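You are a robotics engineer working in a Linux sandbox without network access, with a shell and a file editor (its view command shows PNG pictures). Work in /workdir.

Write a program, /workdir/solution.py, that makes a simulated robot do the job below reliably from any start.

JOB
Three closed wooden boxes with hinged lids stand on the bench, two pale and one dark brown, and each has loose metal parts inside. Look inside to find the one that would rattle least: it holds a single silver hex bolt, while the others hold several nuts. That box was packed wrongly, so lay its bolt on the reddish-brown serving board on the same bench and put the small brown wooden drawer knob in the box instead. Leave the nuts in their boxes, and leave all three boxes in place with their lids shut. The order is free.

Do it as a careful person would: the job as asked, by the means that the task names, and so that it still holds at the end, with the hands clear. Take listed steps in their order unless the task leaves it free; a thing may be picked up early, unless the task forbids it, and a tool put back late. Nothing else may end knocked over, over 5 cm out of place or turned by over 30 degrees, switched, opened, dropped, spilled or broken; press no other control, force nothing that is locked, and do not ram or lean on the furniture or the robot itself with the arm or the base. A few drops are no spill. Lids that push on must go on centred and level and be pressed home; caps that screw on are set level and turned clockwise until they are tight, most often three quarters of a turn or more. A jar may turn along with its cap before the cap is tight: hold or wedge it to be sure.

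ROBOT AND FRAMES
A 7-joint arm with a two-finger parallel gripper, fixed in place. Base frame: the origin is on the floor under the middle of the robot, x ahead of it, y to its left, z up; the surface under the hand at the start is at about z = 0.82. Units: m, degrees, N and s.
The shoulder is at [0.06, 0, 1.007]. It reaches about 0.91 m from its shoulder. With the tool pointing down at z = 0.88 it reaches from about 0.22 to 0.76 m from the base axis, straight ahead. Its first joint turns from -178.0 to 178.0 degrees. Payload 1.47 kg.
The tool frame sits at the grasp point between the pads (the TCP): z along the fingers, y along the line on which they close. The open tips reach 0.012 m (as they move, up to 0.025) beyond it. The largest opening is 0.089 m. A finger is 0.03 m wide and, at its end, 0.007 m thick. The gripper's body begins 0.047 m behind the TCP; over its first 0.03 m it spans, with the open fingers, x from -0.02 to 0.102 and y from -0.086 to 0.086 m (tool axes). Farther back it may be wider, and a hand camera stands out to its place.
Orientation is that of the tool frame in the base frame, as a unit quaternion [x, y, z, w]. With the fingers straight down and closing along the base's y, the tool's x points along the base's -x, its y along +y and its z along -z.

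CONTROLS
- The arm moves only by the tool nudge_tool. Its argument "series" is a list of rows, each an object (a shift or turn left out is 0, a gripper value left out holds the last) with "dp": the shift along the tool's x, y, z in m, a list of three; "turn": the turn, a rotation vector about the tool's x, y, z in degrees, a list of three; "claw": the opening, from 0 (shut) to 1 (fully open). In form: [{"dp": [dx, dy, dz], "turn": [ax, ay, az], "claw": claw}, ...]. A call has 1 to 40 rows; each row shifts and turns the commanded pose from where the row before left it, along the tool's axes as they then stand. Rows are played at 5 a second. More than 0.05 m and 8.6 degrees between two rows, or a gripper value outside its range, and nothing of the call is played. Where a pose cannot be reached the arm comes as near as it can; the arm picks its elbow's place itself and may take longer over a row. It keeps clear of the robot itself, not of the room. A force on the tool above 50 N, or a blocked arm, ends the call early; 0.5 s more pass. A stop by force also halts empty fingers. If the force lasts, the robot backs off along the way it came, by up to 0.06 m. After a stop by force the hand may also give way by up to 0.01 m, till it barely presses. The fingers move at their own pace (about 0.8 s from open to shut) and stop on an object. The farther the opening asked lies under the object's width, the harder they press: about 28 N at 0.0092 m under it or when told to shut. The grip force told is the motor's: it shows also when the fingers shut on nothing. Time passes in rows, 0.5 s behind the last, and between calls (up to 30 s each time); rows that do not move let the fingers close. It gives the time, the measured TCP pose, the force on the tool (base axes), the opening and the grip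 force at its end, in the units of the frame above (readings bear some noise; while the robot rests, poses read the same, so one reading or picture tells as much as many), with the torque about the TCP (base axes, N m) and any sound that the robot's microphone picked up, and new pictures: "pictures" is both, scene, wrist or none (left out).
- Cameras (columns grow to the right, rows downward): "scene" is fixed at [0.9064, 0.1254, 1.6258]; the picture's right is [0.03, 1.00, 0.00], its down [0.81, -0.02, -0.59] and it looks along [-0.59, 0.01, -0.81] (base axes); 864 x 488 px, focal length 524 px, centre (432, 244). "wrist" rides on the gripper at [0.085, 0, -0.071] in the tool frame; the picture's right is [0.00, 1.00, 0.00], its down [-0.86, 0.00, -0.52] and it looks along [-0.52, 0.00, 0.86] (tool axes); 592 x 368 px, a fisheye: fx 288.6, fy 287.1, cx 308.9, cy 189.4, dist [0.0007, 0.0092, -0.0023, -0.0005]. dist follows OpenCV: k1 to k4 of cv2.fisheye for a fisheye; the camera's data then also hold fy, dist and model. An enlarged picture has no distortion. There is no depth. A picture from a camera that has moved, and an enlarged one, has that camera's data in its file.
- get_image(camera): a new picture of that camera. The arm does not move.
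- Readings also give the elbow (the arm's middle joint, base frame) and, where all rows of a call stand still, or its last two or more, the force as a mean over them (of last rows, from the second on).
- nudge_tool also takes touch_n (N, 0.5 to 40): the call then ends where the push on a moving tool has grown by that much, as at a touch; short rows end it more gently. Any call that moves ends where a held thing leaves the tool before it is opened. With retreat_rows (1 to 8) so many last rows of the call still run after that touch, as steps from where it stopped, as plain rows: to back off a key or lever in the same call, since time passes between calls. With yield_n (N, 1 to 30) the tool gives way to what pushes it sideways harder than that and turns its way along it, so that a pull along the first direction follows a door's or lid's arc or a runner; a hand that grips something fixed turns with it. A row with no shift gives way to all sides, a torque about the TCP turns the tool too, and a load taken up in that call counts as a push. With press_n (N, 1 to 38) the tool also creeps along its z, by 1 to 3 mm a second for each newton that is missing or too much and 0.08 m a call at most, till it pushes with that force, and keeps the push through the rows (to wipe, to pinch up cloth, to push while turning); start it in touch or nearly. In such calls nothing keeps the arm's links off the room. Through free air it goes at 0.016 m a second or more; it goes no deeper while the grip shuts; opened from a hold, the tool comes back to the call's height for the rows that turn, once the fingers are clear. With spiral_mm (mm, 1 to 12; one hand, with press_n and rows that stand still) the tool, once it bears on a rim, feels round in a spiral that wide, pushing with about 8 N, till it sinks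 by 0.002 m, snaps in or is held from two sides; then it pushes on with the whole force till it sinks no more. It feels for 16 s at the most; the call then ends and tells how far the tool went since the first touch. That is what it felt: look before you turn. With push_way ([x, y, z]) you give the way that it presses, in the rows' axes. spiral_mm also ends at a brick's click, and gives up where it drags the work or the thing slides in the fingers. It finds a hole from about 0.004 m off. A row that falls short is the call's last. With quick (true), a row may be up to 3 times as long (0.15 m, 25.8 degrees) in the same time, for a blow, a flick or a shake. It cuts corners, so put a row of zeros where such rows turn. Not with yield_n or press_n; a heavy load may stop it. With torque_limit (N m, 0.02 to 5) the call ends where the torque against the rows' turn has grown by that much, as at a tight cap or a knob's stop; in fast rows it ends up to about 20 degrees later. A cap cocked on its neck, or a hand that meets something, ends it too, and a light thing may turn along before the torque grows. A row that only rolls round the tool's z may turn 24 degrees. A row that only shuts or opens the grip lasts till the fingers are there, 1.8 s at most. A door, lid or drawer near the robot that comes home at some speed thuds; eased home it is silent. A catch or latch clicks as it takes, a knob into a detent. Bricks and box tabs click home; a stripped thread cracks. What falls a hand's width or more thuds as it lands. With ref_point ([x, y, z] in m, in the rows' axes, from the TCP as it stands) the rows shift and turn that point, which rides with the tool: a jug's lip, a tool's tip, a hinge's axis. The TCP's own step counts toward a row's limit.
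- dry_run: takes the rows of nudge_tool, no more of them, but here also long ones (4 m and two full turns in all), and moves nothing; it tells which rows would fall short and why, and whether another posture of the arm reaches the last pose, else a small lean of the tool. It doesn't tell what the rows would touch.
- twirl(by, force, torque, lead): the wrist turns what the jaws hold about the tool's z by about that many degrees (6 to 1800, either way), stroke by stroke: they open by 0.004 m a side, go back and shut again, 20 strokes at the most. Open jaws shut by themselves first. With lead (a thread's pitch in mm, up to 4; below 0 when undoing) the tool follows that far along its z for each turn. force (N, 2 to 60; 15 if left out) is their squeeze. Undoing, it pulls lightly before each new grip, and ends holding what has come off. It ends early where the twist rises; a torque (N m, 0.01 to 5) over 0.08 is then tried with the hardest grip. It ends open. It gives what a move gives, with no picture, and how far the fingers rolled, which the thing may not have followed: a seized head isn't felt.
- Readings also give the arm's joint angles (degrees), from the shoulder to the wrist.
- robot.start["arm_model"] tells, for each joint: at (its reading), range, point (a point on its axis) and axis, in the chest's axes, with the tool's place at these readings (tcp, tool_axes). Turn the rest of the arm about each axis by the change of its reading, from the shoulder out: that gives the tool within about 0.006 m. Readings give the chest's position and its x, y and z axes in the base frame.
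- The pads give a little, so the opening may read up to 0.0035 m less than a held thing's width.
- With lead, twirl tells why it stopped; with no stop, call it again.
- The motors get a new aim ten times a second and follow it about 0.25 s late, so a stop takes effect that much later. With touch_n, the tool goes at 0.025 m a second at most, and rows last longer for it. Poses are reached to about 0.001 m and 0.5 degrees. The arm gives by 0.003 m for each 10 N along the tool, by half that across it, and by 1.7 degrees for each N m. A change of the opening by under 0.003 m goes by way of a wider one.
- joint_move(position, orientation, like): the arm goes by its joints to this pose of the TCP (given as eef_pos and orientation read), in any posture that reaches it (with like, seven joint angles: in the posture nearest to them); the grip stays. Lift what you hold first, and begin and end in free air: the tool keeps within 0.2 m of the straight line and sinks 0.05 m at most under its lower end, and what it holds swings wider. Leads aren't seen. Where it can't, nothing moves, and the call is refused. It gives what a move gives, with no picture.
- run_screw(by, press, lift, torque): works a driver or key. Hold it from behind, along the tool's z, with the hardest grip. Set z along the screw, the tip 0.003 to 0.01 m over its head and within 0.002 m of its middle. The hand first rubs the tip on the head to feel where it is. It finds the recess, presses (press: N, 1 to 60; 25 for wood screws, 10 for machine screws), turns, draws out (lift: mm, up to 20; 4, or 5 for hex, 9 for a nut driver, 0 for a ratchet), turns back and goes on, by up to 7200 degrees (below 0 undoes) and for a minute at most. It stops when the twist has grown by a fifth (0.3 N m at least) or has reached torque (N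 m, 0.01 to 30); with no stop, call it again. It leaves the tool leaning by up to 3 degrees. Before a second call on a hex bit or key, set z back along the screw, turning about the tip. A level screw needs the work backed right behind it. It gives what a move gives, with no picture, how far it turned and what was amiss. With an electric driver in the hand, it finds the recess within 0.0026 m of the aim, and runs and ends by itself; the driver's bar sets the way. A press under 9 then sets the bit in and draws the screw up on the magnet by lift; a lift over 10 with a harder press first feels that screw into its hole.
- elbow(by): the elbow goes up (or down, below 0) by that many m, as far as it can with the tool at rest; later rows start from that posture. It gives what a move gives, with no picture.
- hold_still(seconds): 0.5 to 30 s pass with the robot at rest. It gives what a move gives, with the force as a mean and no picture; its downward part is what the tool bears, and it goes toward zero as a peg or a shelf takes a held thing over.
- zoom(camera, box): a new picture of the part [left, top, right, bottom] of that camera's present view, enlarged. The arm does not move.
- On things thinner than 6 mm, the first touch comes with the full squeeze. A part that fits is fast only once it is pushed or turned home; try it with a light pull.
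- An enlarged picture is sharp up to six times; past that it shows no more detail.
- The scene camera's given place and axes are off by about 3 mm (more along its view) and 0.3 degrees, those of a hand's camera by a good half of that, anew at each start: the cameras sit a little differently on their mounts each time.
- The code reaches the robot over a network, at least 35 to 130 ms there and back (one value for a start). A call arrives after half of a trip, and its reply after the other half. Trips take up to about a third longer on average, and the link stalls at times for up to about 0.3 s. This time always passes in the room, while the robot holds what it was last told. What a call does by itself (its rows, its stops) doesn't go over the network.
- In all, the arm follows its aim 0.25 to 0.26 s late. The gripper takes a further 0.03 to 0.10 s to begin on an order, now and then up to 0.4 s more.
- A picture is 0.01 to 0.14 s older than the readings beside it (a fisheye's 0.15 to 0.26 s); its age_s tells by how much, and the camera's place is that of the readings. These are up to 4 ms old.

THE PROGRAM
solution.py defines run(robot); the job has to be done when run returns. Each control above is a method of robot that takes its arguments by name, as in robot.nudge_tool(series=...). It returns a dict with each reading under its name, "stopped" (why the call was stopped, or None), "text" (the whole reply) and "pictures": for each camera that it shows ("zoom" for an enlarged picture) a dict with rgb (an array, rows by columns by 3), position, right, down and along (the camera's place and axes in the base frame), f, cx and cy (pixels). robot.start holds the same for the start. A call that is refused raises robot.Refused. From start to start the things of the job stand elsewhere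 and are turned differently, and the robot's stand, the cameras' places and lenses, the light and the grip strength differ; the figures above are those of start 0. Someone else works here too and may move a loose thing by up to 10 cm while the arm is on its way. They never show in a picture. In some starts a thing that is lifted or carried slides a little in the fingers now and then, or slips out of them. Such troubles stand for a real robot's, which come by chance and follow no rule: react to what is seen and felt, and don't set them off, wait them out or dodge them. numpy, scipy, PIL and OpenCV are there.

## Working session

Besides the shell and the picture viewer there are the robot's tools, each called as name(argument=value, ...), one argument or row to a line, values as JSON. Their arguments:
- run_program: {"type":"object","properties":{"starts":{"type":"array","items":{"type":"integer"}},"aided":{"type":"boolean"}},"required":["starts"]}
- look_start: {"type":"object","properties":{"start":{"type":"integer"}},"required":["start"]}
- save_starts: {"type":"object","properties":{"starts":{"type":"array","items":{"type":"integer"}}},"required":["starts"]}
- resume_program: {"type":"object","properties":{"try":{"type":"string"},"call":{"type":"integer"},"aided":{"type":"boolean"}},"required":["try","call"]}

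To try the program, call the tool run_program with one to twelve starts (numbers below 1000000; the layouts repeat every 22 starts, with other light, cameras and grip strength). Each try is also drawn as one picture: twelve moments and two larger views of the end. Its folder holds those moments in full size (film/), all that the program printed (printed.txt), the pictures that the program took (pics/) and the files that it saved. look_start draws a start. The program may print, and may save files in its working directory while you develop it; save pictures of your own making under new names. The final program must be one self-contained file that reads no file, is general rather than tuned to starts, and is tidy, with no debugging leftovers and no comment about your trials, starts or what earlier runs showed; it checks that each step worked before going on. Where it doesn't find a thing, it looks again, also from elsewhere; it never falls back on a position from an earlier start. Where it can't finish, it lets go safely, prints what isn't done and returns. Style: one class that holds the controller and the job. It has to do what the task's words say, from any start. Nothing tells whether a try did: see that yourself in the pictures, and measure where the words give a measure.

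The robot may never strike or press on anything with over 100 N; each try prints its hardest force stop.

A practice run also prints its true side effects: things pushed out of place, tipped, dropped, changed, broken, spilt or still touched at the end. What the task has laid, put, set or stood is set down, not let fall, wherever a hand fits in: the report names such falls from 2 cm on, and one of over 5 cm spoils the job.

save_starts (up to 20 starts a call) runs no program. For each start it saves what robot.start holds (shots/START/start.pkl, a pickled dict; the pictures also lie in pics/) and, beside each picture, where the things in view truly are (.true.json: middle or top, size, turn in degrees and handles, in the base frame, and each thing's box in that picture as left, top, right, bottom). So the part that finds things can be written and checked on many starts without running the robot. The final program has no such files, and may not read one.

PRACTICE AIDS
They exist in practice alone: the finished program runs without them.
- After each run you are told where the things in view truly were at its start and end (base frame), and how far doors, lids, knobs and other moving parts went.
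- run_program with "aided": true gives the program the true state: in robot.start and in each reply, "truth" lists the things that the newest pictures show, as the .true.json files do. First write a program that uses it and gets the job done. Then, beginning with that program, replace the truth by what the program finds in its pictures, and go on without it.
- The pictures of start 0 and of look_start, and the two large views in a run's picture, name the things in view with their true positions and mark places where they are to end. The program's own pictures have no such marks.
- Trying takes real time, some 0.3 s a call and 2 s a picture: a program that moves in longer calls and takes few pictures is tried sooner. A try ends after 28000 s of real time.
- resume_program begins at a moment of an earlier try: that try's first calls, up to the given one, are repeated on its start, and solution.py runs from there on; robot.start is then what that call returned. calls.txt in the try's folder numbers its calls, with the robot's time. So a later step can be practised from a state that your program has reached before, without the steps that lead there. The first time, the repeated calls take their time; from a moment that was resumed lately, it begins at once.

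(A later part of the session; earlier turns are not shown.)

```bash
cd /workdir && cat dev/p2.py dev/p2b.py; cat dev/tail.py dev/build.sh dev/tr.sh dev/play.py
```

```text
    # ---------------------------------------------------------------- pictures

    def view_from(self, picture, pose=None, width=None):
        """A picture with its colour tones, and a mask of the pixels that show the room and not the hand."""
        view = Item(**picture)
        view.fisheye = picture.get("model") == "fisheye"
        view.fy = picture.get("fy", picture["f"])
        view.frame = np.array([picture["right"], picture["down"], picture["along"]], float).T
        view.image = cv2.GaussianBlur(picture["rgb"].astype(np.float32), (0, 0), 0.7) + 6
        free = np.ones(view.image.shape[:2], np.uint8)
        if view.fisheye:
            rows, columns = np.indices(free.shape)
            free[np.hypot(columns - view.cx, rows - view.cy) > 1.07 * view.f] = 0
        if pose is not None:
            for cloud in self.hand_parts(width)[:11] + ([] if self.held is None else [self.held.grip.load]):
                points = pose[0] + cloud @ pose[1].T
                points = points[(points - view.position) @ view.along > 0.01]
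                if len(points) > 2:
                    hull = cv2.convexHull(np.clip(self.project(view, points), -4000, 4000).astype(np.int32))
                    cv2.fillConvexPoly(free, hull, 0)
        view.free = ndimage.minimum_filter(free, int(view.f / 22) | 1, mode="nearest")
        view.free[[0, 1, -2, -1]] = view.free[:, [0, 1, -2, -1]] = 0
        return view

    def snap(self):
        return self.view_from(self.robot.get_image(camera="wrist")["pictures"]["wrist"], self.pose, self.width)

    def enlarge(self, view, point, radius):
        """A new, enlarged picture of the place round a point of the present view."""
        size = np.array(view.free.shape[::-1])
        middle = self.project(view, point)
        half = 1.1 * radius * view.f / np.linalg.norm(point - view.position)
        box = np.clip(np.r_[middle - half, middle + half], 0, np.r_[size, size]).astype(int)
        if (box[2:] - box[:2]).min() < 24:
            return view
        reply = self.robot.zoom(camera="wrist", box=box.tolist())
        return self.view_from(reply["pictures"]["zoom"], self.pose, self.width)

    def eye(self, view, mount=None):
        """The hand camera's place and axes, corrected for how it sits on its mount."""
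        mount = self.mount if mount is None else mount
        return view.position + view.frame @ mount[:3], view.frame @ Rotation.from_rotvec(mount[3:]).as_matrix()

    def project(self, view, points, mount=None):
        position, frame = self.eye(view, mount)
        x, y, z = np.moveaxis((points - position.astype(points.dtype)) @ frame.astype(points.dtype), -1, 0)
        if view.fisheye:
            radius = np.maximum(np.hypot(x, y), 1e-9)
            angle = np.arctan2(radius, z)
            scale = angle * np.polyval(np.array([*view.dist[::-1], 1], points.dtype), angle ** 2) / radius
        else:
            scale = 1 / np.maximum(z, 1e-4)
        return np.stack([view.cx + view.f * x * scale, view.cy + view.fy * y * scale], -1)

    @staticmethod
    def sample(image, pixels):
        return cv2.remap(image, (pixels - 0.5).astype(np.float32), None, cv2.INTER_LINEAR, borderValue=1)

    def is_free(self, view, pixels):
        return cv2.remap(view.free, (pixels - 0.5).astype(np.float32), None, cv2.INTER_NEAREST) > 0

    @staticmethod
    def hidden(points, eye, solids, grow):
        """Which points lie in or behind the solids, seen from the eye."""
        out = np.zeros(points.shape[:-1], bool)
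        for centre, axes, half in solids:
            origin, ray = (points - centre) @ axes, (eye - points) @ axes
            ray = np.where(np.abs(ray) < 1e-9, 1e-9, ray)
            a, b = (-half - grow - origin) / ray, (half + grow - origin) / ray
            out |= np.minimum(np.maximum(a, b).min(-1), 1) > np.maximum(np.minimum(a, b).max(-1), 0)
        return out

    def plan_view(self, view, height, area, cell, behind=()):
        """The picture as a map of a level plane, with tones counted from the bench's own."""
        xs, ys = (np.arange(a, b, cell) for a, b in area)
        points = np.stack(np.meshgrid(xs, ys, [height], indexing="ij"), -1)[:, :, 0].astype(np.float32)
        pixels = self.project(view, points)
        colour = self.sample(view.image, pixels) + 1e-3
        tone = np.log(colour)
        warm = tone[..., 0] - tone[..., 1] - float(self.bench_tone[0])
        gold = tone[..., 1] - tone[..., 2] - float(self.bench_tone[1])
        seen, eye = self.is_free(view, pixels).astype(np.uint8), self.eye(view)[0]
        for centre, axes, half in behind:
            corners = centre + (self.CORNERS * (half + [0.0015, 0.0015, 0])) @ axes.T
            if corners[:, 2].max() > height:
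                depth = eye[2] - np.clip(corners[:, 2:], height, eye[2] - 0.02)
                shadow = eye[:2] + (corners[:, :2] - eye[:2]) * (eye[2] - height) / depth
                cells = np.round((shadow - [xs[0], ys[0]]) / cell)[:, ::-1].astype(np.int32)
                cv2.fillConvexPoly(seen, cv2.convexHull(cells), 0)
        return Item(points=points, colour=colour, warm=warm, gold=gold, light=tone[..., 1], seen=seen > 0, cell=cell)

    @staticmethod
    def around(point, radius):
        return [(v - radius, v + radius) for v in point[:2]]

    @staticmethod
    def disc(diameter):
        return cv2.getStructuringElement(cv2.MORPH_ELLIPSE, (int(diameter) | 1,) * 2)

    def blobs(self, chart, mask, speck):
        """The patches of a mask that are thicker than `speck`, with their measures."""
        mask = cv2.morphologyEx(mask.astype(np.uint8), cv2.MORPH_OPEN, self.disc(speck / chart.cell))
        labels, _ = ndimage.label(mask)
        edge = ndimage.binary_dilation(~chart.seen, iterations=2, border_value=1)
        found = []
        for label, window in enumerate(ndimage.find_objects(labels), 1):
            patch = ndimage.binary_fill_holes(labels[window] == label)
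            xy = chart.points[window][patch][:, :2]
            if len(xy) < 12:
                continue
            middle, sides, angle = cv2.minAreaRect((xy * 1000).astype(np.float32))
            found.append(Item(xy=xy, centre=xy.mean(0), area=len(xy) * chart.cell ** 2, middle=np.array(middle) / 1000,
                              length=max(sides) / 1000 + chart.cell, breadth=min(sides) / 1000 + chart.cell,
                              angle=angle if sides[0] > sides[1] else angle + 90, cut=edge[window][patch].any(),
                              warm=np.median(chart.warm[window][patch]), light=np.median(chart.light[window][patch])))
        return found

    def bare(self, chart):
        """Where the map shows the bench's own wood."""
        lit = chart.light > np.percentile(chart.light[chart.seen], 85) - 0.55
        return chart.seen & lit & (np.abs(chart.warm) < 0.09) & (np.abs(chart.gold) < 0.15)

    def study_bench(self, view):
        """Learn the camera's colour cast from the wood that fills most of a view from above, then the bench's bounds."""
        chart = self.plan_view(view, self.BENCH, ((0.44, 0.72), (-0.15, 0.5)), 0.004)
        pale = chart.seen & (chart.light > np.median(chart.light[chart.seen]) - 0.1)
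        self.bench_tone = self.bench_tone + [np.median(chart.warm[pale]), np.median(chart.gold[pale])]
        chart = self.bench_map = self.plan_view(view, self.BENCH, self.WORK_AREA, 0.004)
        patches = [blob.xy for blob in self.blobs(chart, self.bare(chart), 0.03) if blob.area > 0.02]
        if patches:
            self.bench_area = np.percentile(np.vstack(patches), (0.2, 99.8), axis=0).T

    @staticmethod
    def brass(warm, gold):
        return np.minimum(gold - 2 * warm, 1.2 * gold)

    # ---------------------------------------------------------------- finding boxes

    def box_edges(self, view, pose, reach):
        """Points on a box's visible edges, and how much of an edge the picture has to either side of each."""
        eye, parts = self.eye(view)[0], self.box_parts(pose)
        local, along, owner = [], [], []
        for index, (centre, axes, half) in enumerate(parts):
            facing = (eye - centre) @ axes
            for k, (si, sj) in itertools.product(range(3), itertools.product((-1, 1), repeat=2)):
                i, j = (k + 1) % 3, (k + 2) % 3
                faces = int(si * facing[i] > half[i]) + int(sj * facing[j] > half[j])
                if faces == 0 or (faces == 2 and index == 2):
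                    continue
                line = np.zeros((max(1, int(half[k] / (0.001 if index == 2 else 0.004))), 3))
                line[:, i], line[:, j] = si * half[i], sj * half[j]
                line[:, k] = 0.9 * half[k] * ((np.arange(len(line)) + 0.5) * 2 / len(line) - 1)
                local.append(line)
                along += [axes[:, k]] * len(line)
                owner += [index] * len(line)
        edges = Item(view=view, local=np.vstack(local), owner=np.array(owner))
        points = self.edge_points(edges, pose)
        pixels = self.project(view, points)
        keep = self.is_free(view, pixels[None])[0] & ~self.hidden(points, eye, parts, -0.0003)
        if keep.sum() < 20:
            return None
        edges.local, edges.owner, edges.pixels = edges.local[keep], edges.owner[keep], pixels[keep]
        tangent = self.project(view, points[keep] + 0.001 * np.array(along)[keep]) - edges.pixels
        normal = np.c_[-tangent[:, 1], tangent[:, 0]] / (np.linalg.norm(tangent, axis=1, keepdims=True) + 1e-9)
        normal *= np.sign(((edges.pixels - self.project(view, parts[2][0])) * normal).sum(1))[:, None]
        scale = view.f / np.linalg.norm(points[keep] - eye, axis=1)
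        edges.gauge = normal / scale[:, None]
        edges.offsets = np.arange(-reach, reach + 1e-6, 0.00025)
        spots = edges.pixels[:, None] + (edges.offsets[None] * scale[:, None])[..., None] * normal[:, None]
        inner, outer = (self.sample(view.image, spots + side * 1.2 * normal[:, None]) for side in (-1, 1))
        change = (inner - outer) / ndimage.uniform_filter1d((inner + outer) / 2 + 1, 25, axis=1, mode="nearest")
        warm, gold = change[..., 0] - change[..., 1], change[..., 1] - change[..., 2]
        tones = [np.log(side + 1e-3) for side in (inner, outer)]
        yellow = [np.clip(self.brass(t[..., 0] - t[..., 1] - self.bench_tone[0],
                                     t[..., 1] - t[..., 2] - self.bench_tone[1]), 0, 0.6) for t in tones]
        edges.strength = np.where(edges.owner[:, None] == 2, 2 * np.maximum(yellow[0] - yellow[1], 0),
                                  np.sqrt(4 * warm ** 2 + 2 * gold ** 2 + change[..., 1] ** 2))
        edges.strength *= self.is_free(view, spots)
        return edges

    def edge_points(self, edges, pose):
        centres, axes, _ = (np.array(column)[edges.owner] for column in zip(*self.box_parts(pose)))
        return centres + np.einsum("nij,nj->ni", axes, edges.local)

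    def edge_shift(self, edges, pose, mount=None):
        """How far each edge point moves across its edge when the box is at `pose`."""
        return ((self.project(edges.view, self.edge_points(edges, pose), mount) - edges.pixels) * edges.gauge).sum(1)

    def search_box(self, view, pose):
        """The pose within about a centimetre that puts the most of the box's edges on the picture's."""
        edges = self.box_edges(view, pose, 0.022)
        if edges is None:
            return pose
        units = np.diag([0.0015, 0.0015, 1.5, 1.0])
        slopes = np.array([self.edge_shift(edges, pose + unit) for unit in units]) / 0.00025
        spans = [range(-7, 8), range(-7, 8), range(-4, 5), range(-5, 6) if pose[3] > 45 else [0]]
        trials = np.array(list(itertools.product(*spans)), np.float32)
        worth = ndimage.gaussian_filter1d(edges.strength / (edges.strength + 0.3), 3, axis=1)
        worth *= np.where(edges.owner == 2, 2, 1)[:, None]
        count = len(edges.offsets)
        totals = [worth[np.arange(len(worth)), np.clip(part @ slopes + count / 2, 0, count - 1).astype(int)].sum(1)
                  for part in np.array_split(trials, 15)]
        return pose + trials[np.argmax(np.concatenate(totals))] @ units

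    def match_edges(self, view, pose, reach):
        """Pair each edge point with the strongest edge of the picture within reach."""
        edges = self.box_edges(view, pose, reach)
        if edges is not None:
            best = (edges.strength * (1 - 0.4 * (edges.offsets / reach) ** 2)).argmax(1)
            peak = edges.strength[np.arange(len(best)), best]
            top = np.maximum(edges.strength - 0.8 * peak[:, None], 0) + 1e-9
            top *= np.abs(edges.offsets - edges.offsets[best, None]) < 0.0016
            edges.found = top @ edges.offsets / top.sum(1)
            edges.weight = np.minimum(peak / 0.2, 1) * (best > 0) * (best < len(edges.offsets) - 1)
        return edges

    def fit_boxes(self, views, poses, reaches=(0.003, 0.002), calibrate=False):
        """Refine box poses on the edges in the views, and the camera's mount with them if asked to."""
        poses = np.array(poses, float)
        units = np.array([0.001, 0.001, 0.5, 0.5])
        mount_units = np.array([0.0017] * 3 + [0.003] * 3)
        for reach in reaches:
            matched = [(k, self.match_edges(view, pose, reach)) for view in views for k, pose in enumerate(poses)]
            for _ in range(3):
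                normal, pull = 0.01 * np.eye(6 + poses.size), np.zeros(6 + poses.size)
                normal[:6, :6] += 12 * np.eye(6)
                pull[:6] -= 12 * self.mount / mount_units * calibrate
                for k, edges in matched:
                    if edges is None:
                        continue
                    shift = self.edge_shift(edges, poses[k])
                    jac = np.zeros((len(shift), len(pull)))
                    for i in range(4 if poses[k, 3] > 45 else 3):
                        jac[:, 6 + 4 * k + i] = self.edge_shift(edges, poses[k] + np.eye(4)[i] * units) - shift
                    for i in range(6 * calibrate):
                        jac[:, i] = self.edge_shift(edges, poses[k], self.mount + np.eye(6)[i] * mount_units) - shift
                    miss = edges.found - shift
                    weight = edges.weight / (1 + (miss / (0.3 * reach)) ** 2) / 0.001 ** 2
                    normal += jac.T @ (weight[:, None] * jac)
                    pull += jac.T @ (weight * miss)
                step = np.linalg.solve(normal, pull)
                self.mount = self.mount + step[:6] * mount_units
                poses += step[6:].reshape(-1, 4) * units
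        return poses

    def box_score(self, view, pose):
        """The shares of the wood's edges and of the tab's that the picture bears out."""
        edges = self.match_edges(view, pose, 0.004)
        if edges is None:
            return 0.0, 0.0
        good = edges.weight * (np.abs(edges.found) < 0.0022)
        return [good[part].sum() / max(part.sum(), 15) for part in (edges.owner < 2, edges.owner == 2)]

    def locate_box(self, view, guess):
        """The pose of a box near the guess and how well it fits, or None."""
        pose = self.fit_boxes([view], [self.search_box(view, np.array(guess, float))])[0]
        wood, tab = self.box_score(view, pose)
        return Item(pose=pose, score=wood + tab) if wood > 0.25 and tab > 0.4 else None

    def detect_boxes(self, views, lid=0.0):
        """Poses of the boxes, lids at about this angle, that show a brass tab in one view and their edges in two."""
        tab = self.box_parts([0, 0, 0, lid])[2][0]
        found = []
        for view in views:
            chart = self.plan_view(view, tab[2], self.WORK_AREA, 0.001)
            for blob in self.blobs(chart, chart.seen & (self.brass(chart.warm, chart.gold) > 0.3), 0.005):
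                if not (0.028 < blob.length < 0.054 and blob.breadth < 0.03):
                    continue
                for yaw in (blob.angle % 180 - 90, blob.angle % 180 + 90):
                    fit = self.locate_box(view, [*(blob.middle - (self.turn("z", yaw) @ tab)[:2]), yaw, lid])
                    if fit is not None:
                        fit.score += max((self.box_score(other, self.search_box(other, fit.pose))[0]
                                          for other in views if other is not view), default=0.5)
                        found.append(fit)
        kept = []
        for fit in sorted(found, key=lambda fit: -fit.score):
            if fit.score > 1.85 and all(np.linalg.norm(fit.pose[:2] - other.pose[:2]) > 0.14 for other in kept):
                kept.append(fit)
        return kept

    # ---------------------------------------------------------------- finding loose things

    @staticmethod
    def reddish(chart):
        return chart.seen & (chart.warm > 0.18) & (chart.warm > 0.6 * chart.gold)

    def detect_board(self, view):
        """The reddish board: the middle of its broad part, its cuboids, and whether all of that part was seen."""
        chart = self.plan_view(view, self.BOARD_TOP, self.bench_area + [-0.06, 0.06], 0.002, self.all_boxes())
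        red = cv2.morphologyEx(self.reddish(chart).astype(np.uint8), cv2.MORPH_CLOSE, self.disc(9))
        bare = np.median(chart.light[chart.seen])
        blobs = [b for b in self.blobs(chart, red, 0.05) if b.warm > 0.22 and b.light > bare - 0.7 and b.length < 0.21]
        if not blobs:
            return None
        body = max(blobs, key=lambda blob: blob.area)
        middle, axes = np.array([*body.middle, self.BENCH + 0.008]), self.turn("z", body.angle)
        along, across = ((chart.points[red > 0] - middle) @ axes[:, :2]).T
        beyond = along[(np.abs(across) < 0.018) & (np.abs(np.abs(along) - 0.12) < 0.025)]
        handle = middle + np.copysign(0.12, beyond.sum()) * axes[:, 0]
        return Item(at=np.array([*(middle + 0.05 * (handle - middle))[:2], self.BOARD_TOP]),
                    whole=0.14 < body.length < 0.19 and 0.11 < body.breadth < 0.135,
                    solids=[(middle, axes, np.array([0.085, 0.060, 0.008])),
                            (handle, axes, np.array([0.042, 0.018, 0.008]))])

    def detect_knob(self, view, level, area):
        """The best reddish, round patch of the knob's size that stands at this level, or None."""
        chart = self.plan_view(view, level + self.KNOB_BRIM, area, 0.001, self.all_boxes())
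        tones = (2 * chart.warm, chart.gold, 0.7 * chart.light)
        slopes = [ndimage.gaussian_filter(tone, 1, order=(1, 0)) + 1j * ndimage.gaussian_filter(tone, 1, order=(0, 1))
                  for tone in tones]
        grain = chart.seen * sum(s ** 2 for s in slopes) / (sum(np.abs(s) ** 2 for s in slopes) + 0.03 ** 2)
        spot = np.arange(-32, 33)[:, None] + 1j * np.arange(-32, 33)
        radius, angle = np.abs(spot) * chart.cell / (self.KNOB_WIDTH / 2), np.angle(spot)
        face, rim, beside = radius < 0.9, np.abs(radius - 1) < 0.08, np.abs(radius - 1.45) < 0.25

        def mean(image, zone, sign=1):
            return cv2.filter2D(image.astype(np.float32), -1, (sign * zone / zone.sum()).astype(np.float32))

        roundness = mean(grain.real, rim, np.cos(2 * angle)) + mean(grain.imag, rim, np.sin(2 * angle))
        own, contrast = [mean(tone, face) for tone in tones], 0.5
        for side in np.arange(4) * np.pi / 2:
            zone = beside & (np.cos(angle - side) > 0.7)
            visible = np.maximum(mean(chart.seen, zone), 0.01)
            step = np.sqrt(sum((a - mean(tone * chart.seen, zone) / visible) ** 2 for a, tone in zip(own, tones)))
            contrast = np.minimum(contrast, np.where(visible > 0.3, step, 1))
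        score = (roundness + 1.6 * contrast) * (mean(self.reddish(chart), face) > 0.6)
        points, score = chart.points[score > 0.9], score[score > 0.9]
        score *= self.lies_flat(points, level, 0.019 if level == self.BOARD_TOP else 0.010)
        if not score.any():
            return None
        return Item(at=np.array([*points[score.argmax(), :2], level]), angle=0.0, score=score.max())

    def detect_metal(self, view, level, area):
        """The grey patches on the wood at this level."""
        cell = 0.001 if view.fisheye else 0.0005
        chart = self.plan_view(view, level + 0.005, area, cell, self.all_boxes())
        if not chart.seen.any():
            return []
        red, blue = chart.colour[..., 0], chart.colour[..., 2]
        ratio = np.clip(200 * blue / red, 0, 255).astype(np.uint8)
        ratio[~chart.seen] = np.median(ratio[chart.seen])
        grey = chart.seen & (blue - red * cv2.medianBlur(ratio, int(0.05 / cell) | 1) / 200 > 20)
        grey = cv2.morphologyEx(grey.astype(np.uint8), cv2.MORPH_CLOSE, self.disc(0.0025 / cell))
        return [b for b in self.blobs(chart, grey, 0.0015) if self.lies_flat(np.array([[*b.centre, level]]), level, 0.002)]

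    def detect_bolt(self, view, level, area):
        """The patch of metal at this level that is most like the bolt, long and slim, or None."""
        slim = [b for b in self.detect_metal(view, level, area)
                if abs(b.length - self.BOLT_LENGTH) < 0.009 and b.breadth < 0.018 and b.area < 0.0115 * b.length]
        if not slim:
            return None
        blob = min(slim, key=lambda b: abs(b.length - self.BOLT_LENGTH))
        axis = np.linalg.eigh(np.cov(blob.xy.T))[1][:, 1]
        along = (blob.xy - blob.centre) @ axis
        middle = blob.centre + axis * (along.min() + along.max()) / 2
        return Item(at=np.array([*middle, level]), angle=np.degrees(np.arctan2(axis[1], axis[0])),
                    score=1.4 - 45 * abs(blob.length - self.BOLT_LENGTH))



# ---- dev tracing
import time, pickle
_T0 = time.time()
def _fmt(v):
    if isinstance(v, np.ndarray): return np.round(v, 4).tolist() if v.size < 10 else '..'
    if isinstance(v, (float, np.floating)): return round(float(v), 4)
    if isinstance(v, Item): return {k: _fmt(x) for k, x in vars(v).items() if k in ('name', 'pose', 'at', 'angle', 'yaw', 'lean', 'width', 'opening', 'gap', 'score', 'whole', 'grip', 'foot')}
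    if isinstance(v, (list, tuple)): return [_fmt(x) for x in v[:3]]
    return v
def _wrap(name):
    f = getattr(BoxJob, name)
    def g(self, *a, **k):
        r = f(self, *a, **k)
        s = self.state
        line = f"{s['t']:6.1f} {time.time()-_T0:5.0f} {name} "
        if name in ('follow', 'set_opening'):
            line += f"{k} -> {r} p={s['eef_pos']} F={s['ft_force']} w={s['width']}/{s['grasp_force']} J={np.round(s['joint angles']).astype(int).tolist()} {s.get('heard', '')}"
            if name == 'follow': line += f" err={np.round((self.pose[0]-list(a[0])[-1][0])*1000,1)}"
        elif name in ('spot', 'measure_box'): line += f"{r} {_fmt(a[0])}"
        elif name == 'route': line += 'None' if r is None else f'n={len(r)} top={max(p[2] for p, _ in r):.3f} ' + str([np.round(p, 2).tolist() for p, _ in r[::6]])
        else: line += str(_fmt(r))
        open('trace.txt', 'a').write(line + '\n')
        return r
    setattr(BoxJob, name, g)
for _n in ('follow', 'set_opening', 'spot', 'measure_box', 'choose_grip', 'carry_over', 'detect_board', 'detect_knob', 'detect_bolt', 'board_below', 'route'): _wrap(_n)
_run = run
def run(robot):
    J = BoxJob(robot)
    try: J.run()
    finally:
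        pickle.dump(dict(mount=J.mount, tone=J.bench_tone, area=J.bench_area), open('calib.pkl', 'wb'))
        print('t', J.state['t'], 'wall', round(time.time() - _T0))
cd /workdir; cat dev/p1.py dev/p2.py dev/p2b.py dev/p3.py > solution.py; for f in "$@"; do cat dev/$f.py >> solution.py; done; python -m py_compile solution.py && wc -l solution.py
# usage: tr.sh run from to
awk -v a=$2 -v b=$3 '$1>=a && $1<=b' /workdir/runs/$1*/trace.txt | grep -v "follow {'step': 0.01} -> None" | grep -v 'detect_.* None' | sed -e "s/the force on the tool changed by as much as was asked; the commanded pose now lies on the row's line, as far along as the tool got/TOUCH/" -e "s/'//g" -e 's/, /,/g' -e 's/: /:/g' -e 's/-> None //' -e 's/  */ /g' | cut -c1-${4:-230} | cut -d' ' -f2,4-


def run(robot):
    S = pickle.load(open('/workdir/shots/0/start.pkl', 'rb'))
    class W:
        start = S
        def __getattr__(s, k): return getattr(robot, k)
    J = BoxJob(W()); J.state = robot.start
    def box():
        t = [t for t in robot.get_image(camera='scene')['truth'] if t['name'] == 'hinged box lid' and abs(t['centre'][1] - 0.27) < 0.05][0]
        return np.array([t['pivot'][0] - 0.056, t['pivot'][1], 0.828]), t['now']
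    b, a = box(); print(b, a)
    for w, side in ((0.062, 1), (0.070, -1)):
        R = J.hand(0, 0); p = b + [-0.022, 0, J.tip(w) + 0.002]
        J.follow([(p + 0.1 * J.UP, R)], width=w); J.settle((p + 0.1 * J.UP, R))
        print(J.follow([(p, R)], step=0.01, touch_n=5.0)); J.settle((p, R))
        robot.zoom(camera='scene', box=[440, 210, 580, 350])
        J.follow([(p + [0, 0.018 * side, 0], R)], step=0.002); q = J.pose[0]; f = J.state['ft_force']
        b2, a = box(); print('w', J.width, 'hand', q - b, 'box', b2 - b, 'F', f, 'play', side * (q - b2)[1]); b = b2
        J.follow([(p, R), (p + 0.1 * J.UP, R)], step=0.01)
```

run_program(
  starts=[45,46,48,53,54,58,59],
)

```text
start 45: the program ran to its end; ended at 158 s after 88 calls; force stops 0; side effects: none; picture: runs/014_start45/film.png
truly, at the start (base frame, m): hinged box lid middle [0.468, 0.32, 0.886], turned to -0.0 degrees (shut 0.0, open 100.0); serving board middle [0.584, 0.089, 0.828], turned -105.0 degrees; drawer knob middle [0.596, 0.276, 0.837], turned -116.0 degrees; third bench vice jaw middle [0.346, -0.01, 0.788], slid to 0.006 (shut 0.0, open 0.06); serving board middle [0.583, -0.11, 0.828], turned -71.0 degrees; third bench vice handle middle [0.298, -0.01, 0.78], turned to 540.0 degrees (shut 0.0, open 5400.0); offcut middle [0.46, -0.34, 0.838], turned -90.0 degrees; offcut middle [0.57, -0.34, 0.837], turned -90.0 degrees
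truly, at the end (base frame, m): hinged box lid middle [0.47, 0.323, 0.886], turned to -0.0 degrees (shut 0.0, open 100.0); hex bolt middle [0.563, 0.096, 0.841], turned -119.0 degrees; serving board middle [0.584, 0.089, 0.828], turned -105.0 degrees; drawer knob middle [0.473, 0.323, 0.845], turned 107.0 degrees; hinged box top [0.471, 0.323, 0.828], turned -89.0 degrees; hinged box middle [0.471, 0.323, 0.85], turned -89.0 degrees; hinged box lid middle [0.468, 0.54, 0.886], turned to -0.0 degrees (shut 0.0, open 100.0); third bench vice jaw middle [0.346, -0.01, 0.788], slid to 0.006 (shut 0.0, open 0.06); hinged box middle [0.47, 0.54, 0.85], turned -90.0 degrees; third bench vice handle middle [0.298, -0.01, 0.78], turned to 540.0 degrees (shut 0.0, open 5400.0); hinged box lid middle [0.668, 0.49, 0.886], turned to -0.0 degrees (shut 0.0, open 100.0)
truly, parts that move: hinged box lid turns from 0 (shut) to 100 (open) degrees: -0 at the start, -0 to 100 on the way, 100 at the end; third bench vice jaw slides from 0 (shut) to 60 (open) mm: 6 at the start, 6 to 6 on the way, 6 at the end; third bench vice handle turns from 0 (shut) to 5400 (open) degrees: 540 at the start, 540 to 540 on the way, 540 at the end; hinged box lid turns from 0 (shut) to 100 (open) degrees: -0 at the start, -0 to -0 on the way, -0 at the end; hinged box lid turns from 0 (shut) to 100 (open) degrees: -0 at the start, -0 to -0 on the way, -0 at the end; hinged box lid turns from 0 (shut) to 100 (open) degrees: -0 at the start, -0 to -0 on the way, -0 at the end; hinged box lid turns from 0 (shut) to 100 (open) degrees: 97.8 at the start, 97.8 to 97.8 on the way, 97.8 at the end; hinged box lid turns from 0 (shut) to 100 (open) degrees: 99.9 at the start, 99.9 to 100 on the way, 100 at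 the end
The job is done.
t 157.5 wall 287

start 46: the program ran to its end; ended at 154 s after 84 calls; force stops 0; side effects: none; picture: runs/014_start46/film.png
truly, at the start (base frame, m): hinged box lid middle [0.418, 0.27, 0.886], turned to -0.0 degrees (shut 0.0, open 100.0); serving board middle [0.489, 0.084, 0.828], turned -72.0 degrees; drawer knob middle [0.68, 0.05, 0.837], turned -28.0 degrees; hinged box lid middle [0.418, 0.49, 0.886], turned to -0.0 degrees (shut 0.0, open 100.0); hinged box middle [0.42, 0.27, 0.85], turned -90.0 degrees; hinged box middle [0.42, 0.49, 0.85], turned -90.0 degrees
truly, at the end (base frame, m): hinged box lid middle [0.423, 0.268, 0.886], turned to -0.0 degrees (shut 0.0, open 100.0); hex bolt middle [0.467, 0.078, 0.841], turned -118.0 degrees; serving board middle [0.489, 0.084, 0.828], turned -72.0 degrees; drawer knob middle [0.419, 0.268, 0.845], turned 0.0 degrees; hinged box top [0.424, 0.268, 0.828], turned -90.0 degrees; hinged box middle [0.424, 0.268, 0.85], turned -90.0 degrees; hinged box lid middle [0.418, 0.49, 0.886], turned to -0.0 degrees (shut 0.0, open 100.0); hinged box lid middle [0.618, 0.44, 0.886], turned to -0.0 degrees (shut 0.0, open 100.0); hinged box middle [0.42, 0.49, 0.85], turned -90.0 degrees; hinged box middle [0.62, 0.44, 0.85], turned -90.0 degrees
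truly, parts that move: hinged box lid turns from 0 (shut) to 100 (open) degrees: -0 at the start, -0 to -0 on the way, -0 at the end; hinged box lid turns from 0 (shut) to 100 (open) degrees: -0 at the start, -0 to -0 on the way, -0 at the end; hinged box lid turns from 0 (shut) to 100 (open) degrees: -0 at the start, -0 to -0 on the way, -0 at the end; third bench vice jaw slides from 0 (shut) to 60 (open) mm: 6 at the start, 6 to 6 on the way, 6 at the end; third bench vice handle turns from 0 (shut) to 5400 (open) degrees: 540 at the start, 540 to 540 on the way, 540 at the end; hinged box lid turns from 0 (shut) to 100 (open) degrees: 95.9 at the start, 95.9 to 96 on the way, 96 at the end; hinged box lid turns from 0 (shut) to 100 (open) degrees: -0 at the start, -0 to -0 on the way, -0 at the end
The job is done.
t 154.3 wall 315

start 48: the program ran to its end; ended at 174 s after 86 calls; force stops 0; side effects: none; picture: runs/014_start48/film.png
truly, at the start (base frame, m): hinged box lid middle [0.518, 0.27, 0.886], turned to -0.0 degrees (shut 0.0, open 100.0); serving board middle [0.619, 0.056, 0.828], turned 94.0 degrees; drawer knob middle [0.791, 0.281, 0.837], turned 140.0 degrees
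truly, at the end (base frame, m): hinged box lid middle [0.518, 0.272, 0.886], turned to -0.0 degrees (shut 0.0, open 100.0); hex bolt middle [0.643, 0.058, 0.841], turned -118.0 degrees; serving board middle [0.619, 0.056, 0.828], turned 94.0 degrees; drawer knob middle [0.497, 0.227, 0.845], turned 76.0 degrees; hinged box top [0.519, 0.272, 0.828], turned -90.0 degrees; hinged box middle [0.519, 0.272, 0.85], turned -90.0 degrees; hinged box lid middle [0.518, 0.49, 0.886], turned to -0.0 degrees (shut 0.0, open 100.0); hinged box middle [0.52, 0.49, 0.85], turned -90.0 degrees
truly, parts that move: hinged box lid turns from 0 (shut) to 100 (open) degrees: -0 at the start, -0 to 97 on the way, 97 at the end; hinged box lid turns from 0 (shut) to 100 (open) degrees: -0 at the start, -0 to -0 on the way, -0 at the end; hinged box lid turns from 0 (shut) to 100 (open) degrees: -0 at the start, -0 to -0 on the way, -0 at the end; hinged box lid turns from 0 (shut) to 100 (open) degrees: -0 at the start, -0 to -0 on the way, -0 at the end; third bench vice jaw slides from 0 (shut) to 60 (open) mm: 6 at the start, 6 to 6 on the way, 6 at the end; third bench vice handle turns from 0 (shut) to 5400 (open) degrees: 540 at the start, 540 to 540 on the way, 540 at the end; hinged box lid turns from 0 (shut) to 100 (open) degrees: 96.9 at the start, 96.9 to 97 on the way, 97 at the end; hinged box lid turns from 0 (shut) to 100 (open) degrees: 96.9 at the start, 96.9 to 96.9 on the way, 96.9 at the end
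The job is done.
t 173.8 wall 308

start 53: the program ran to its end; ended at 287 s after 142 calls; force stops 0; side effects: none; picture: runs/014_start53/film.png
truly, at the start (base frame, m): hinged box lid middle [0.519, 0.27, 0.886], turned to -0.0 degrees (shut 0.0, open 100.0); serving board middle [0.685, 0.046, 0.828], turned 90.0 degrees; drawer knob middle [0.671, 0.305, 0.837], turned -29.0 degrees; hinged box middle [0.52, 0.27, 0.85], turned -90.0 degrees; hinged box lid middle [0.519, 0.49, 0.886], turned to -0.0 degrees (shut 0.0, open 100.0); hinged box middle [0.52, 0.49, 0.85], turned -90.0 degrees
truly, at the end (base frame, m): hinged box lid middle [0.517, 0.273, 0.886], turned to -0.0 degrees (shut 0.0, open 100.0); hex bolt middle [0.707, 0.049, 0.841], turned -118.0 degrees; serving board middle [0.685, 0.046, 0.828], turned 90.0 degrees; drawer knob middle [0.51, 0.274, 0.845], turned -95.0 degrees; hinged box top [0.518, 0.273, 0.828], turned -89.0 degrees; hinged box middle [0.518, 0.273, 0.85], turned -89.0 degrees; hinged box lid middle [0.519, 0.49, 0.886], turned to -0.0 degrees (shut 0.0, open 100.0); hinged box middle [0.52, 0.49, 0.85], turned -90.0 degrees; third bench vice jaw middle [0.396, -0.06, 0.788], slid to 0.006 (shut 0.0, open 0.06); hinged box lid middle [0.719, 0.44, 0.886], turned to -0.0 degrees (shut 0.0, open 100.0)
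truly, parts that move: hinged box lid turns from 0 (shut) to 100 (open) degrees: -0 at the start, -0 to -0 on the way, -0 at the end; hinged box lid turns from 0 (shut) to 100 (open) degrees: -0 at the start, -0 to -0 on the way, -0 at the end; hinged box lid turns from 0 (shut) to 100 (open) degrees: -0 at the start, -0 to -0 on the way, -0 at the end; third bench vice jaw slides from 0 (shut) to 60 (open) mm: 6 at the start, 6 to 6 on the way, 6 at the end; third bench vice handle turns from 0 (shut) to 5400 (open) degrees: 540 at the start, 540 to 540 on the way, 540 at the end; hinged box lid turns from 0 (shut) to 100 (open) degrees: 98.5 at the start, 98.5 to 98.6 on the way, 98.6 at the end; hinged box lid turns from 0 (shut) to 100 (open) degrees: 98.5 at the start, -0 to 98.6 on the way, 97 at the end; hinged box lid turns from 0 (shut) to 100 (open) degrees: 98.5 at the start, 98.5 to 98.5 on the way, 98.5 at the end
Trouble: the fingers did not get hold of the knob
The job is done.
t 287.1 wall 494

start 54: the program ran to its end; ended at 158 s after 75 calls; force stops 0; side effects: none; picture: runs/014_start54/film.png
truly, at the start (base frame, m): hinged box lid middle [0.468, 0.22, 0.886], turned to -0.0 degrees (shut 0.0, open 100.0); serving board middle [0.632, 0.01, 0.828], turned -105.0 degrees; drawer knob middle [0.593, 0.174, 0.837], turned -63.0 degrees; hinged box lid middle [0.468, 0.44, 0.886], turned to -0.0 degrees (shut 0.0, open 100.0)
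truly, at the end (base frame, m): hinged box lid middle [0.472, 0.222, 0.886], turned to -0.0 degrees (shut 0.0, open 100.0); hex bolt middle [0.607, 0.017, 0.841], turned -117.0 degrees; serving board middle [0.632, 0.01, 0.828], turned -105.0 degrees; drawer knob middle [0.473, 0.223, 0.845], turned 108.0 degrees; hinged box top [0.474, 0.222, 0.828], turned -89.0 degrees; hinged box middle [0.474, 0.222, 0.85], turned -89.0 degrees; hinged box lid middle [0.468, 0.44, 0.886], turned to -0.0 degrees (shut 0.0, open 100.0); hinged box middle [0.47, 0.44, 0.85], turned -90.0 degrees; hinged box lid middle [0.668, 0.39, 0.886], turned to -0.0 degrees (shut 0.0, open 100.0); hinged box middle [0.67, 0.39, 0.85], turned -90.0 degrees
truly, parts that move: hinged box lid turns from 0 (shut) to 100 (open) degrees: -0 at the start, -0 to -0 on the way, -0 at the end; hinged box lid turns from 0 (shut) to 100 (open) degrees: -0 at the start, -0 to -0 on the way, -0 at the end; hinged box lid turns from 0 (shut) to 100 (open) degrees: -0 at the start, -0 to -0 on the way, -0 at the end; third bench vice jaw slides from 0 (shut) to 60 (open) mm: 6 at the start, 6 to 6 on the way, 6 at the end; third bench vice handle turns from 0 (shut) to 5400 (open) degrees: 540 at the start, 540 to 540 on the way, 540 at the end; hinged box lid turns from 0 (shut) to 100 (open) degrees: 96.5 at the start, 96.5 to 96.7 on the way, 96.7 at the end; hinged box lid turns from 0 (shut) to 100 (open) degrees: 0.3 at the start, -0 to 0.3 on the way, -0 at the end
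The job is done.
t 157.7 wall 334

start 58: the program ran to its end; ended at 163 s after 82 calls; force stops 0; side effects: none; picture: runs/014_start58/film.png
truly, at the start (base frame, m): hinged box lid middle [0.468, 0.32, 0.886], turned to -0.0 degrees (shut 0.0, open 100.0); serving board middle [0.534, 0.093, 0.828], turned 88.0 degrees; drawer knob middle [0.582, 0.243, 0.837], turned -162.0 degrees
truly, at the end (base frame, m): hinged box lid middle [0.472, 0.32, 0.886], turned to -0.0 degrees (shut 0.0, open 100.0); hex bolt middle [0.554, 0.093, 0.841], turned -117.0 degrees; serving board middle [0.534, 0.093, 0.828], turned 87.0 degrees; drawer knob middle [0.472, 0.32, 0.845], turned 40.0 degrees; hinged box top [0.473, 0.32, 0.828], turned -91.0 degrees; hinged box middle [0.473, 0.32, 0.85], turned -91.0 degrees; hinged box lid middle [0.468, 0.54, 0.886], turned to -0.0 degrees (shut 0.0, open 100.0); third bench vice jaw middle [0.346, -0.01, 0.788], slid to 0.006 (shut 0.0, open 0.06); hinged box middle [0.47, 0.54, 0.85], turned -90.0 degrees; third bench vice handle middle [0.298, -0.01, 0.78], turned to 540.0 degrees (shut 0.0, open 5400.0); hinged box lid middle [0.668, 0.49, 0.886], turned to -0.0 degrees (shut 0.0, open 100.0)
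truly, parts that move: hinged box lid turns from 0 (shut) to 100 (open) degrees: -0 at the start, -0 to 99.9 on the way, 99.9 at the end; hinged box lid turns from 0 (shut) to 100 (open) degrees: -0 at the start, -0 to -0 on the way, -0 at the end; hinged box lid turns from 0 (shut) to 100 (open) degrees: -0 at the start, -0 to -0 on the way, -0 at the end; hinged box lid turns from 0 (shut) to 100 (open) degrees: -0 at the start, -0 to -0 on the way, -0 at the end; third bench vice jaw slides from 0 (shut) to 60 (open) mm: 6 at the start, 6 to 6 on the way, 6 at the end; third bench vice handle turns from 0 (shut) to 5400 (open) degrees: 540 at the start, 540 to 540 on the way, 540 at the end; hinged box lid turns from 0 (shut) to 100 (open) degrees: 98.7 at the start, 98.7 to 98.7 on the way, 98.7 at the end; hinged box lid turns from 0 (shut) to 100 (open) degrees: 99.8 at the start, 99.8 to 99.9 on the way, 99.9 at the end
The job is done.
t 163.4 wall 329

start 59: the program ran to its end; ended at 152 s after 76 calls; force stops 0; side effects: none; picture: runs/014_start59/film.png
truly, at the start (base frame, m): hinged box lid middle [0.419, 0.32, 0.886], turned to -0.0 degrees (shut 0.0, open 100.0); serving board middle [0.445, 0.106, 0.828], turned -82.0 degrees; drawer knob middle [0.669, 0.343, 0.837], turned -90.0 degrees; serving board middle [0.533, -0.11, 0.828], turned -71.0 degrees; third bench vice jaw middle [0.296, -0.01, 0.788], slid to 0.006 (shut 0.0, open 0.06); third bench vice handle middle [0.248, -0.01, 0.78], turned to 540.0 degrees (shut 0.0, open 5400.0); hinged box middle [0.42, 0.32, 0.85], turned -90.0 degrees
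truly, at the end (base frame, m): hinged box lid middle [0.422, 0.32, 0.886], turned to -0.0 degrees (shut 0.0, open 100.0); hex bolt middle [0.421, 0.103, 0.841], turned -119.0 degrees; serving board middle [0.445, 0.106, 0.828], turned -82.0 degrees; drawer knob middle [0.417, 0.316, 0.845], turned 180.0 degrees; hinged box top [0.424, 0.32, 0.828], turned -89.0 degrees; hinged box middle [0.424, 0.32, 0.85], turned -89.0 degrees; hinged box lid middle [0.419, 0.54, 0.886], turned to -0.0 degrees (shut 0.0, open 100.0); hinged box lid middle [0.619, 0.49, 0.886], turned to -0.0 degrees (shut 0.0, open 100.0); third bench vice jaw middle [0.296, -0.01, 0.788], slid to 0.006 (shut 0.0, open 0.06); hinged box middle [0.42, 0.54, 0.85], turned -90.0 degrees; hinged box middle [0.62, 0.49, 0.85], turned -90.0 degrees
truly, parts that move: hinged box lid turns from 0 (shut) to 100 (open) degrees: -0 at the start, -0 to 96.9 on the way, 96.9 at the end; third bench vice jaw slides from 0 (shut) to 60 (open) mm: 6 at the start, 6 to 6 on the way, 6 at the end; third bench vice handle turns from 0 (shut) to 5400 (open) degrees: 540 at the start, 540 to 540 on the way, 540 at the end; hinged box lid turns from 0 (shut) to 100 (open) degrees: -0 at the start, -0 to -0 on the way, -0 at the end; hinged box lid turns from 0 (shut) to 100 (open) degrees: -0 at the start, -0 to -0 on the way, -0 at the end; hinged box lid turns from 0 (shut) to 100 (open) degrees: -0 at the start, -0 to -0 on the way, -0 at the end; hinged box lid turns from 0 (shut) to 100 (open) degrees: 96.9 at the start, 96.8 to 97 on the way, 96.9 at the end; hinged box lid turns from 0 (shut) to 100 (open) degrees: -0 at the start, -0 to -0 on the way, -0 at the end
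The job is done.
t 152.4 wall 283
```

```bash
cd /workdir && sh dev/tr.sh 014_start48 85 180 220; ls runs/014_start48/pics
```

```text
85.3 detect_board {at:[0.6418,0.0585,0.836],whole:True}
85.3 detect_bolt {at:[0.6441,0.0589,0.836],angle:61.0086,score:1.3534}
85.3 spot True {name:bolt,at:[0.6441,0.0589,0.836],angle:61.0086,grip:{yaw:361.6726,lean:0,width:0.0505,opening:0.064,foot:[0.0,0.0,0.0234]}}
85.3 route n=16 top=1.035 [[0.64,0.03,1.03],[0.61,0.14,1.03],[0.58,0.25,1.03]]
90.3 follow {step:0.045,width:0.089} p=[0.5421,0.2714,1.0297] F=[0.3,0.7,0.9] w=0.0888/0.0 J=[28,15,1,88,-1,77,-151] err=[-1.9 -0.7 0.7]
91.0 measure_box True {pose:[0.5228,0.2714,0.6513,95.2924]}
91.0 route n=16 top=1.065 [[0.56,0.27,1.03],[0.67,0.27,1.05],[0.74,0.25,1.02]]
100.4 follow {step:0.045,width:0.089} p=[0.7665,0.242,0.9796] F=[0.3,0.1,0.0] w=0.0888/0.0 J=[19,47,-10,54,28,64,-56] err=[-1. 2.7 -0.1]
101.9 detect_knob {at:[0.792,0.281,0.82],angle:0.0,score:1.6141}
101.9 spot True {name:knob,at:[0.792,0.281,0.82],angle:0.0}
101.9 choose_grip {grip:{yaw:60.0,lean:22,width:0.037,opening:0.062,foot:[0.009,0.0,0.0344]},at:[0.792,0.281,0.82],yaw:60.0,gap:0.012}
101.9 route n=16 top=0.977 [[0.77,0.24,0.98],[0.77,0.24,0.97],[0.77,0.24,0.95]]
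112.0 follow {step:0.045,width:0.062} p=[0.7733,0.2419,0.9466] F=[0.0,0.9,0.2] w=0.0619/0.0 J=[28,55,-32,48,45,70,120] err=[ 2.3 -2.7 -1.4]
113.8 detect_knob {at:[0.794,0.285,0.82],angle:0.0,score:1.1806}
113.8 spot True {name:knob,at:[0.794,0.285,0.82],angle:0.0}
118.7 follow {step:0.01,touch_n:6.0} p=[0.7887,0.2785,0.855] F=[0.7,0.5,0.6] w=0.0619/0.1 J=[26,67,-24,40,41,63,124] err=[-1. 1.4 -0.3]
120.5 set_opening {} p=[0.7887,0.2786,0.8547] F=[0.1,-0.7,0.4] w=0.0371/26.0 J=[25,67,-23,40,41,63,123] 
121.8 follow {step:0.012} p=[0.7832,0.267,0.8846] F=[-0.6,0.5,0.1] w=0.0371/26.3 J=[26,61,-24,45,41,64,122] err=[ 0.6 -1.1 -0.1]
121.8 route n=44 top=0.945 [[0.78,0.26,0.88],[0.78,0.23,0.88],[0.78,0.2,0.88],[0.78,0.17,0.88],[0.73,0.13,0.89],[0.62,0.1,0.91],[0.54,0.15,0.94],[0.52,0.25,0.94]]
137.0 follow {step:0.045,width:None} p=[0.5141,0.2732,0.9433] F=[0.4,0.2,-1.1] w=0.0368/25.6 J=[2,2,32,125,-23,36,-129] err=[-2.1 1.8 2. ]
138.6 carry_over {grip:{yaw:60.0,lean:22,width:0.0371,opening:0.062,foot:[0.009,0.0,0.0344]},at:[0.5208,0.2714,0.828],yaw:0,gap:0.0113}
142.0 follow {step:0.006,touch_n:5.0} p=[0.5163,0.2712,0.8727] F=[1.1,0.4,-1.2] w=0.0368/26.0 J=[4,11,29,128,-36,29,-118] err=[ 0.1 -0.2 -0.6]
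144.6 follow {step:0.0012,touch_n:3.0} -> stopped in row 10:TOUCH p=[0.5165,0.2716,0.8629] F=[0.3,-0.6,-0.7] w=0.0368/25.7 J=[5,12,28,128,-38,28,-116] err=[0.2 0.4 7.6]
145.8 set_opening {} p=[0.5165,0.2716,0.8629] F=[-0.2,-0.1,1.1] w=0.0487/0.1 J=[5,12,28,128,-38,28,-116] 
147.9 follow {step:0.012} p=[0.5168,0.272,0.954] F=[0.4,-0.2,0.4] w=0.0487/0.1 J=[2,2,32,124,-21,39,-131] err=[0.3 0.4 1.1]
147.9 route n=4 top=1.029 [[0.52,0.27,0.97]]
149.5 follow {step:0.045,width:0.089} p=[0.5431,0.2717,1.0277] F=[0.3,0.1,0.2] w=0.0884/0.0 J=[2,17,32,88,-9,77,-145] err=[ 0.3 0.1 -1.3]
150.3 measure_box True {pose:[0.5231,0.2712,0.7509,95.6118]}
150.3 detect_knob {at:[0.5218,0.2724,0.828],angle:0.0,score:1.7198}
150.3 spot True {name:knob,at:[0.5218,0.2724,0.828],angle:0.0,grip:{yaw:60.0,lean:22,width:0.0371,opening:0.062,foot:[0.009,0.0,0.0344]}}
150.3 route n=1 top=1.029 [[0.54,0.27,1.03]]
151.8 follow {step:0.045,width:0.089} p=[0.5429,0.271,1.0288] F=[0.8,-0.5,0.6] w=0.0884/0.1 J=[2,17,32,88,-9,78,-145] err=[-0.2 -0.4 -0.2]
152.7 measure_box True {pose:[0.5232,0.2712,0.716,95.6705]}
152.7 route n=2 top=1.055 [[0.56,0.27,1.04]]
154.2 follow {step:0.045,width:0.055} p=[0.5688,0.272,1.056] F=[0.0,-0.7,0.2] w=0.0552/0.1 J=[2,7,31,101,-16,57,-141] err=[0.8 0.2 0.7]
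158.0 follow {step:0.01,touch_n:8.0} p=[0.5817,0.2698,1.0168] F=[0.1,-0.7,-0.2] w=0.0552/0.1 J=[2,10,31,104,-19,52,-139] err=[ 0.1 -2.2 -0.8]
160.0 set_opening {} p=[0.5815,0.2717,1.0182] F=[0.4,0.5,0.6] w=0.0398/4.5 J=[2,10,31,104,-19,52,-140] 
167.6 follow {step:0.012} p=[0.4421,0.272,0.9035] F=[0.6,-0.3,2.6] w=0.0398/4.2 J=[5,-3,34,135,-13,36,-132] err=[-0.2 1.8 1. ]
168.9 set_opening {} p=[0.4421,0.271,0.9024] F=[0.0,-0.3,-0.1] w=0.0545/0.1 J=[5,-3,33,135,-13,36,-132] 
170.1 follow {step:0.02} p=[0.4315,0.2714,0.9468] F=[-0.5,-1.0,0.3] w=0.0545/0.0 J=[6,-10,32,133,-6,43,-137] err=[-1.4 0.4 0.6]
170.1 measure_box True {pose:[0.5198,0.2726,0.6254,0.0]}
170.1 route n=11 top=1.140 [[0.43,0.27,0.96],[0.42,0.24,1.07]]
172.0 follow {step:0.045,width:0.089} p=[0.4222,0.2222,1.1394] F=[-0.7,0.8,0.1] w=0.0889/0.1 J=[6,-10,22,98,4,91,-152] err=[ 2.2 2.2 -0.6]
000_scene.json
000_scene.png
000_wrist.json
000_wrist.png
002_wrist.json
002_wrist.png
005_wrist.json
005_wrist.png
008_wrist.json
008_wrist.png
010_wrist.json
010_wrist.png
020_wrist.json
020_wrist.png
021_zoom.json
021_zoom.png
025_wrist.json
025_wrist.png
028_wrist.json
028_wrist.png
029_zoom.json
029_zoom.png
031_wrist.json
031_wrist.png
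032_zoom.json
032_zoom.png
044_wrist.json
044_wrist.png
053_wrist.json
053_wrist.png
054_zoom.json
054_zoom.png
058_wrist.json
058_wrist.png
062_wrist.json
062_wrist.png
063_zoom.json
063_zoom.png
068_wrist.json
068_wrist.png
069_zoom.json
069_zoom.png
087_wrist.json
087_wrist.png
088_zoom.json
088_zoom.png
091_wrist.json
091_wrist.png
103_wrist.json
103_wrist.png
```

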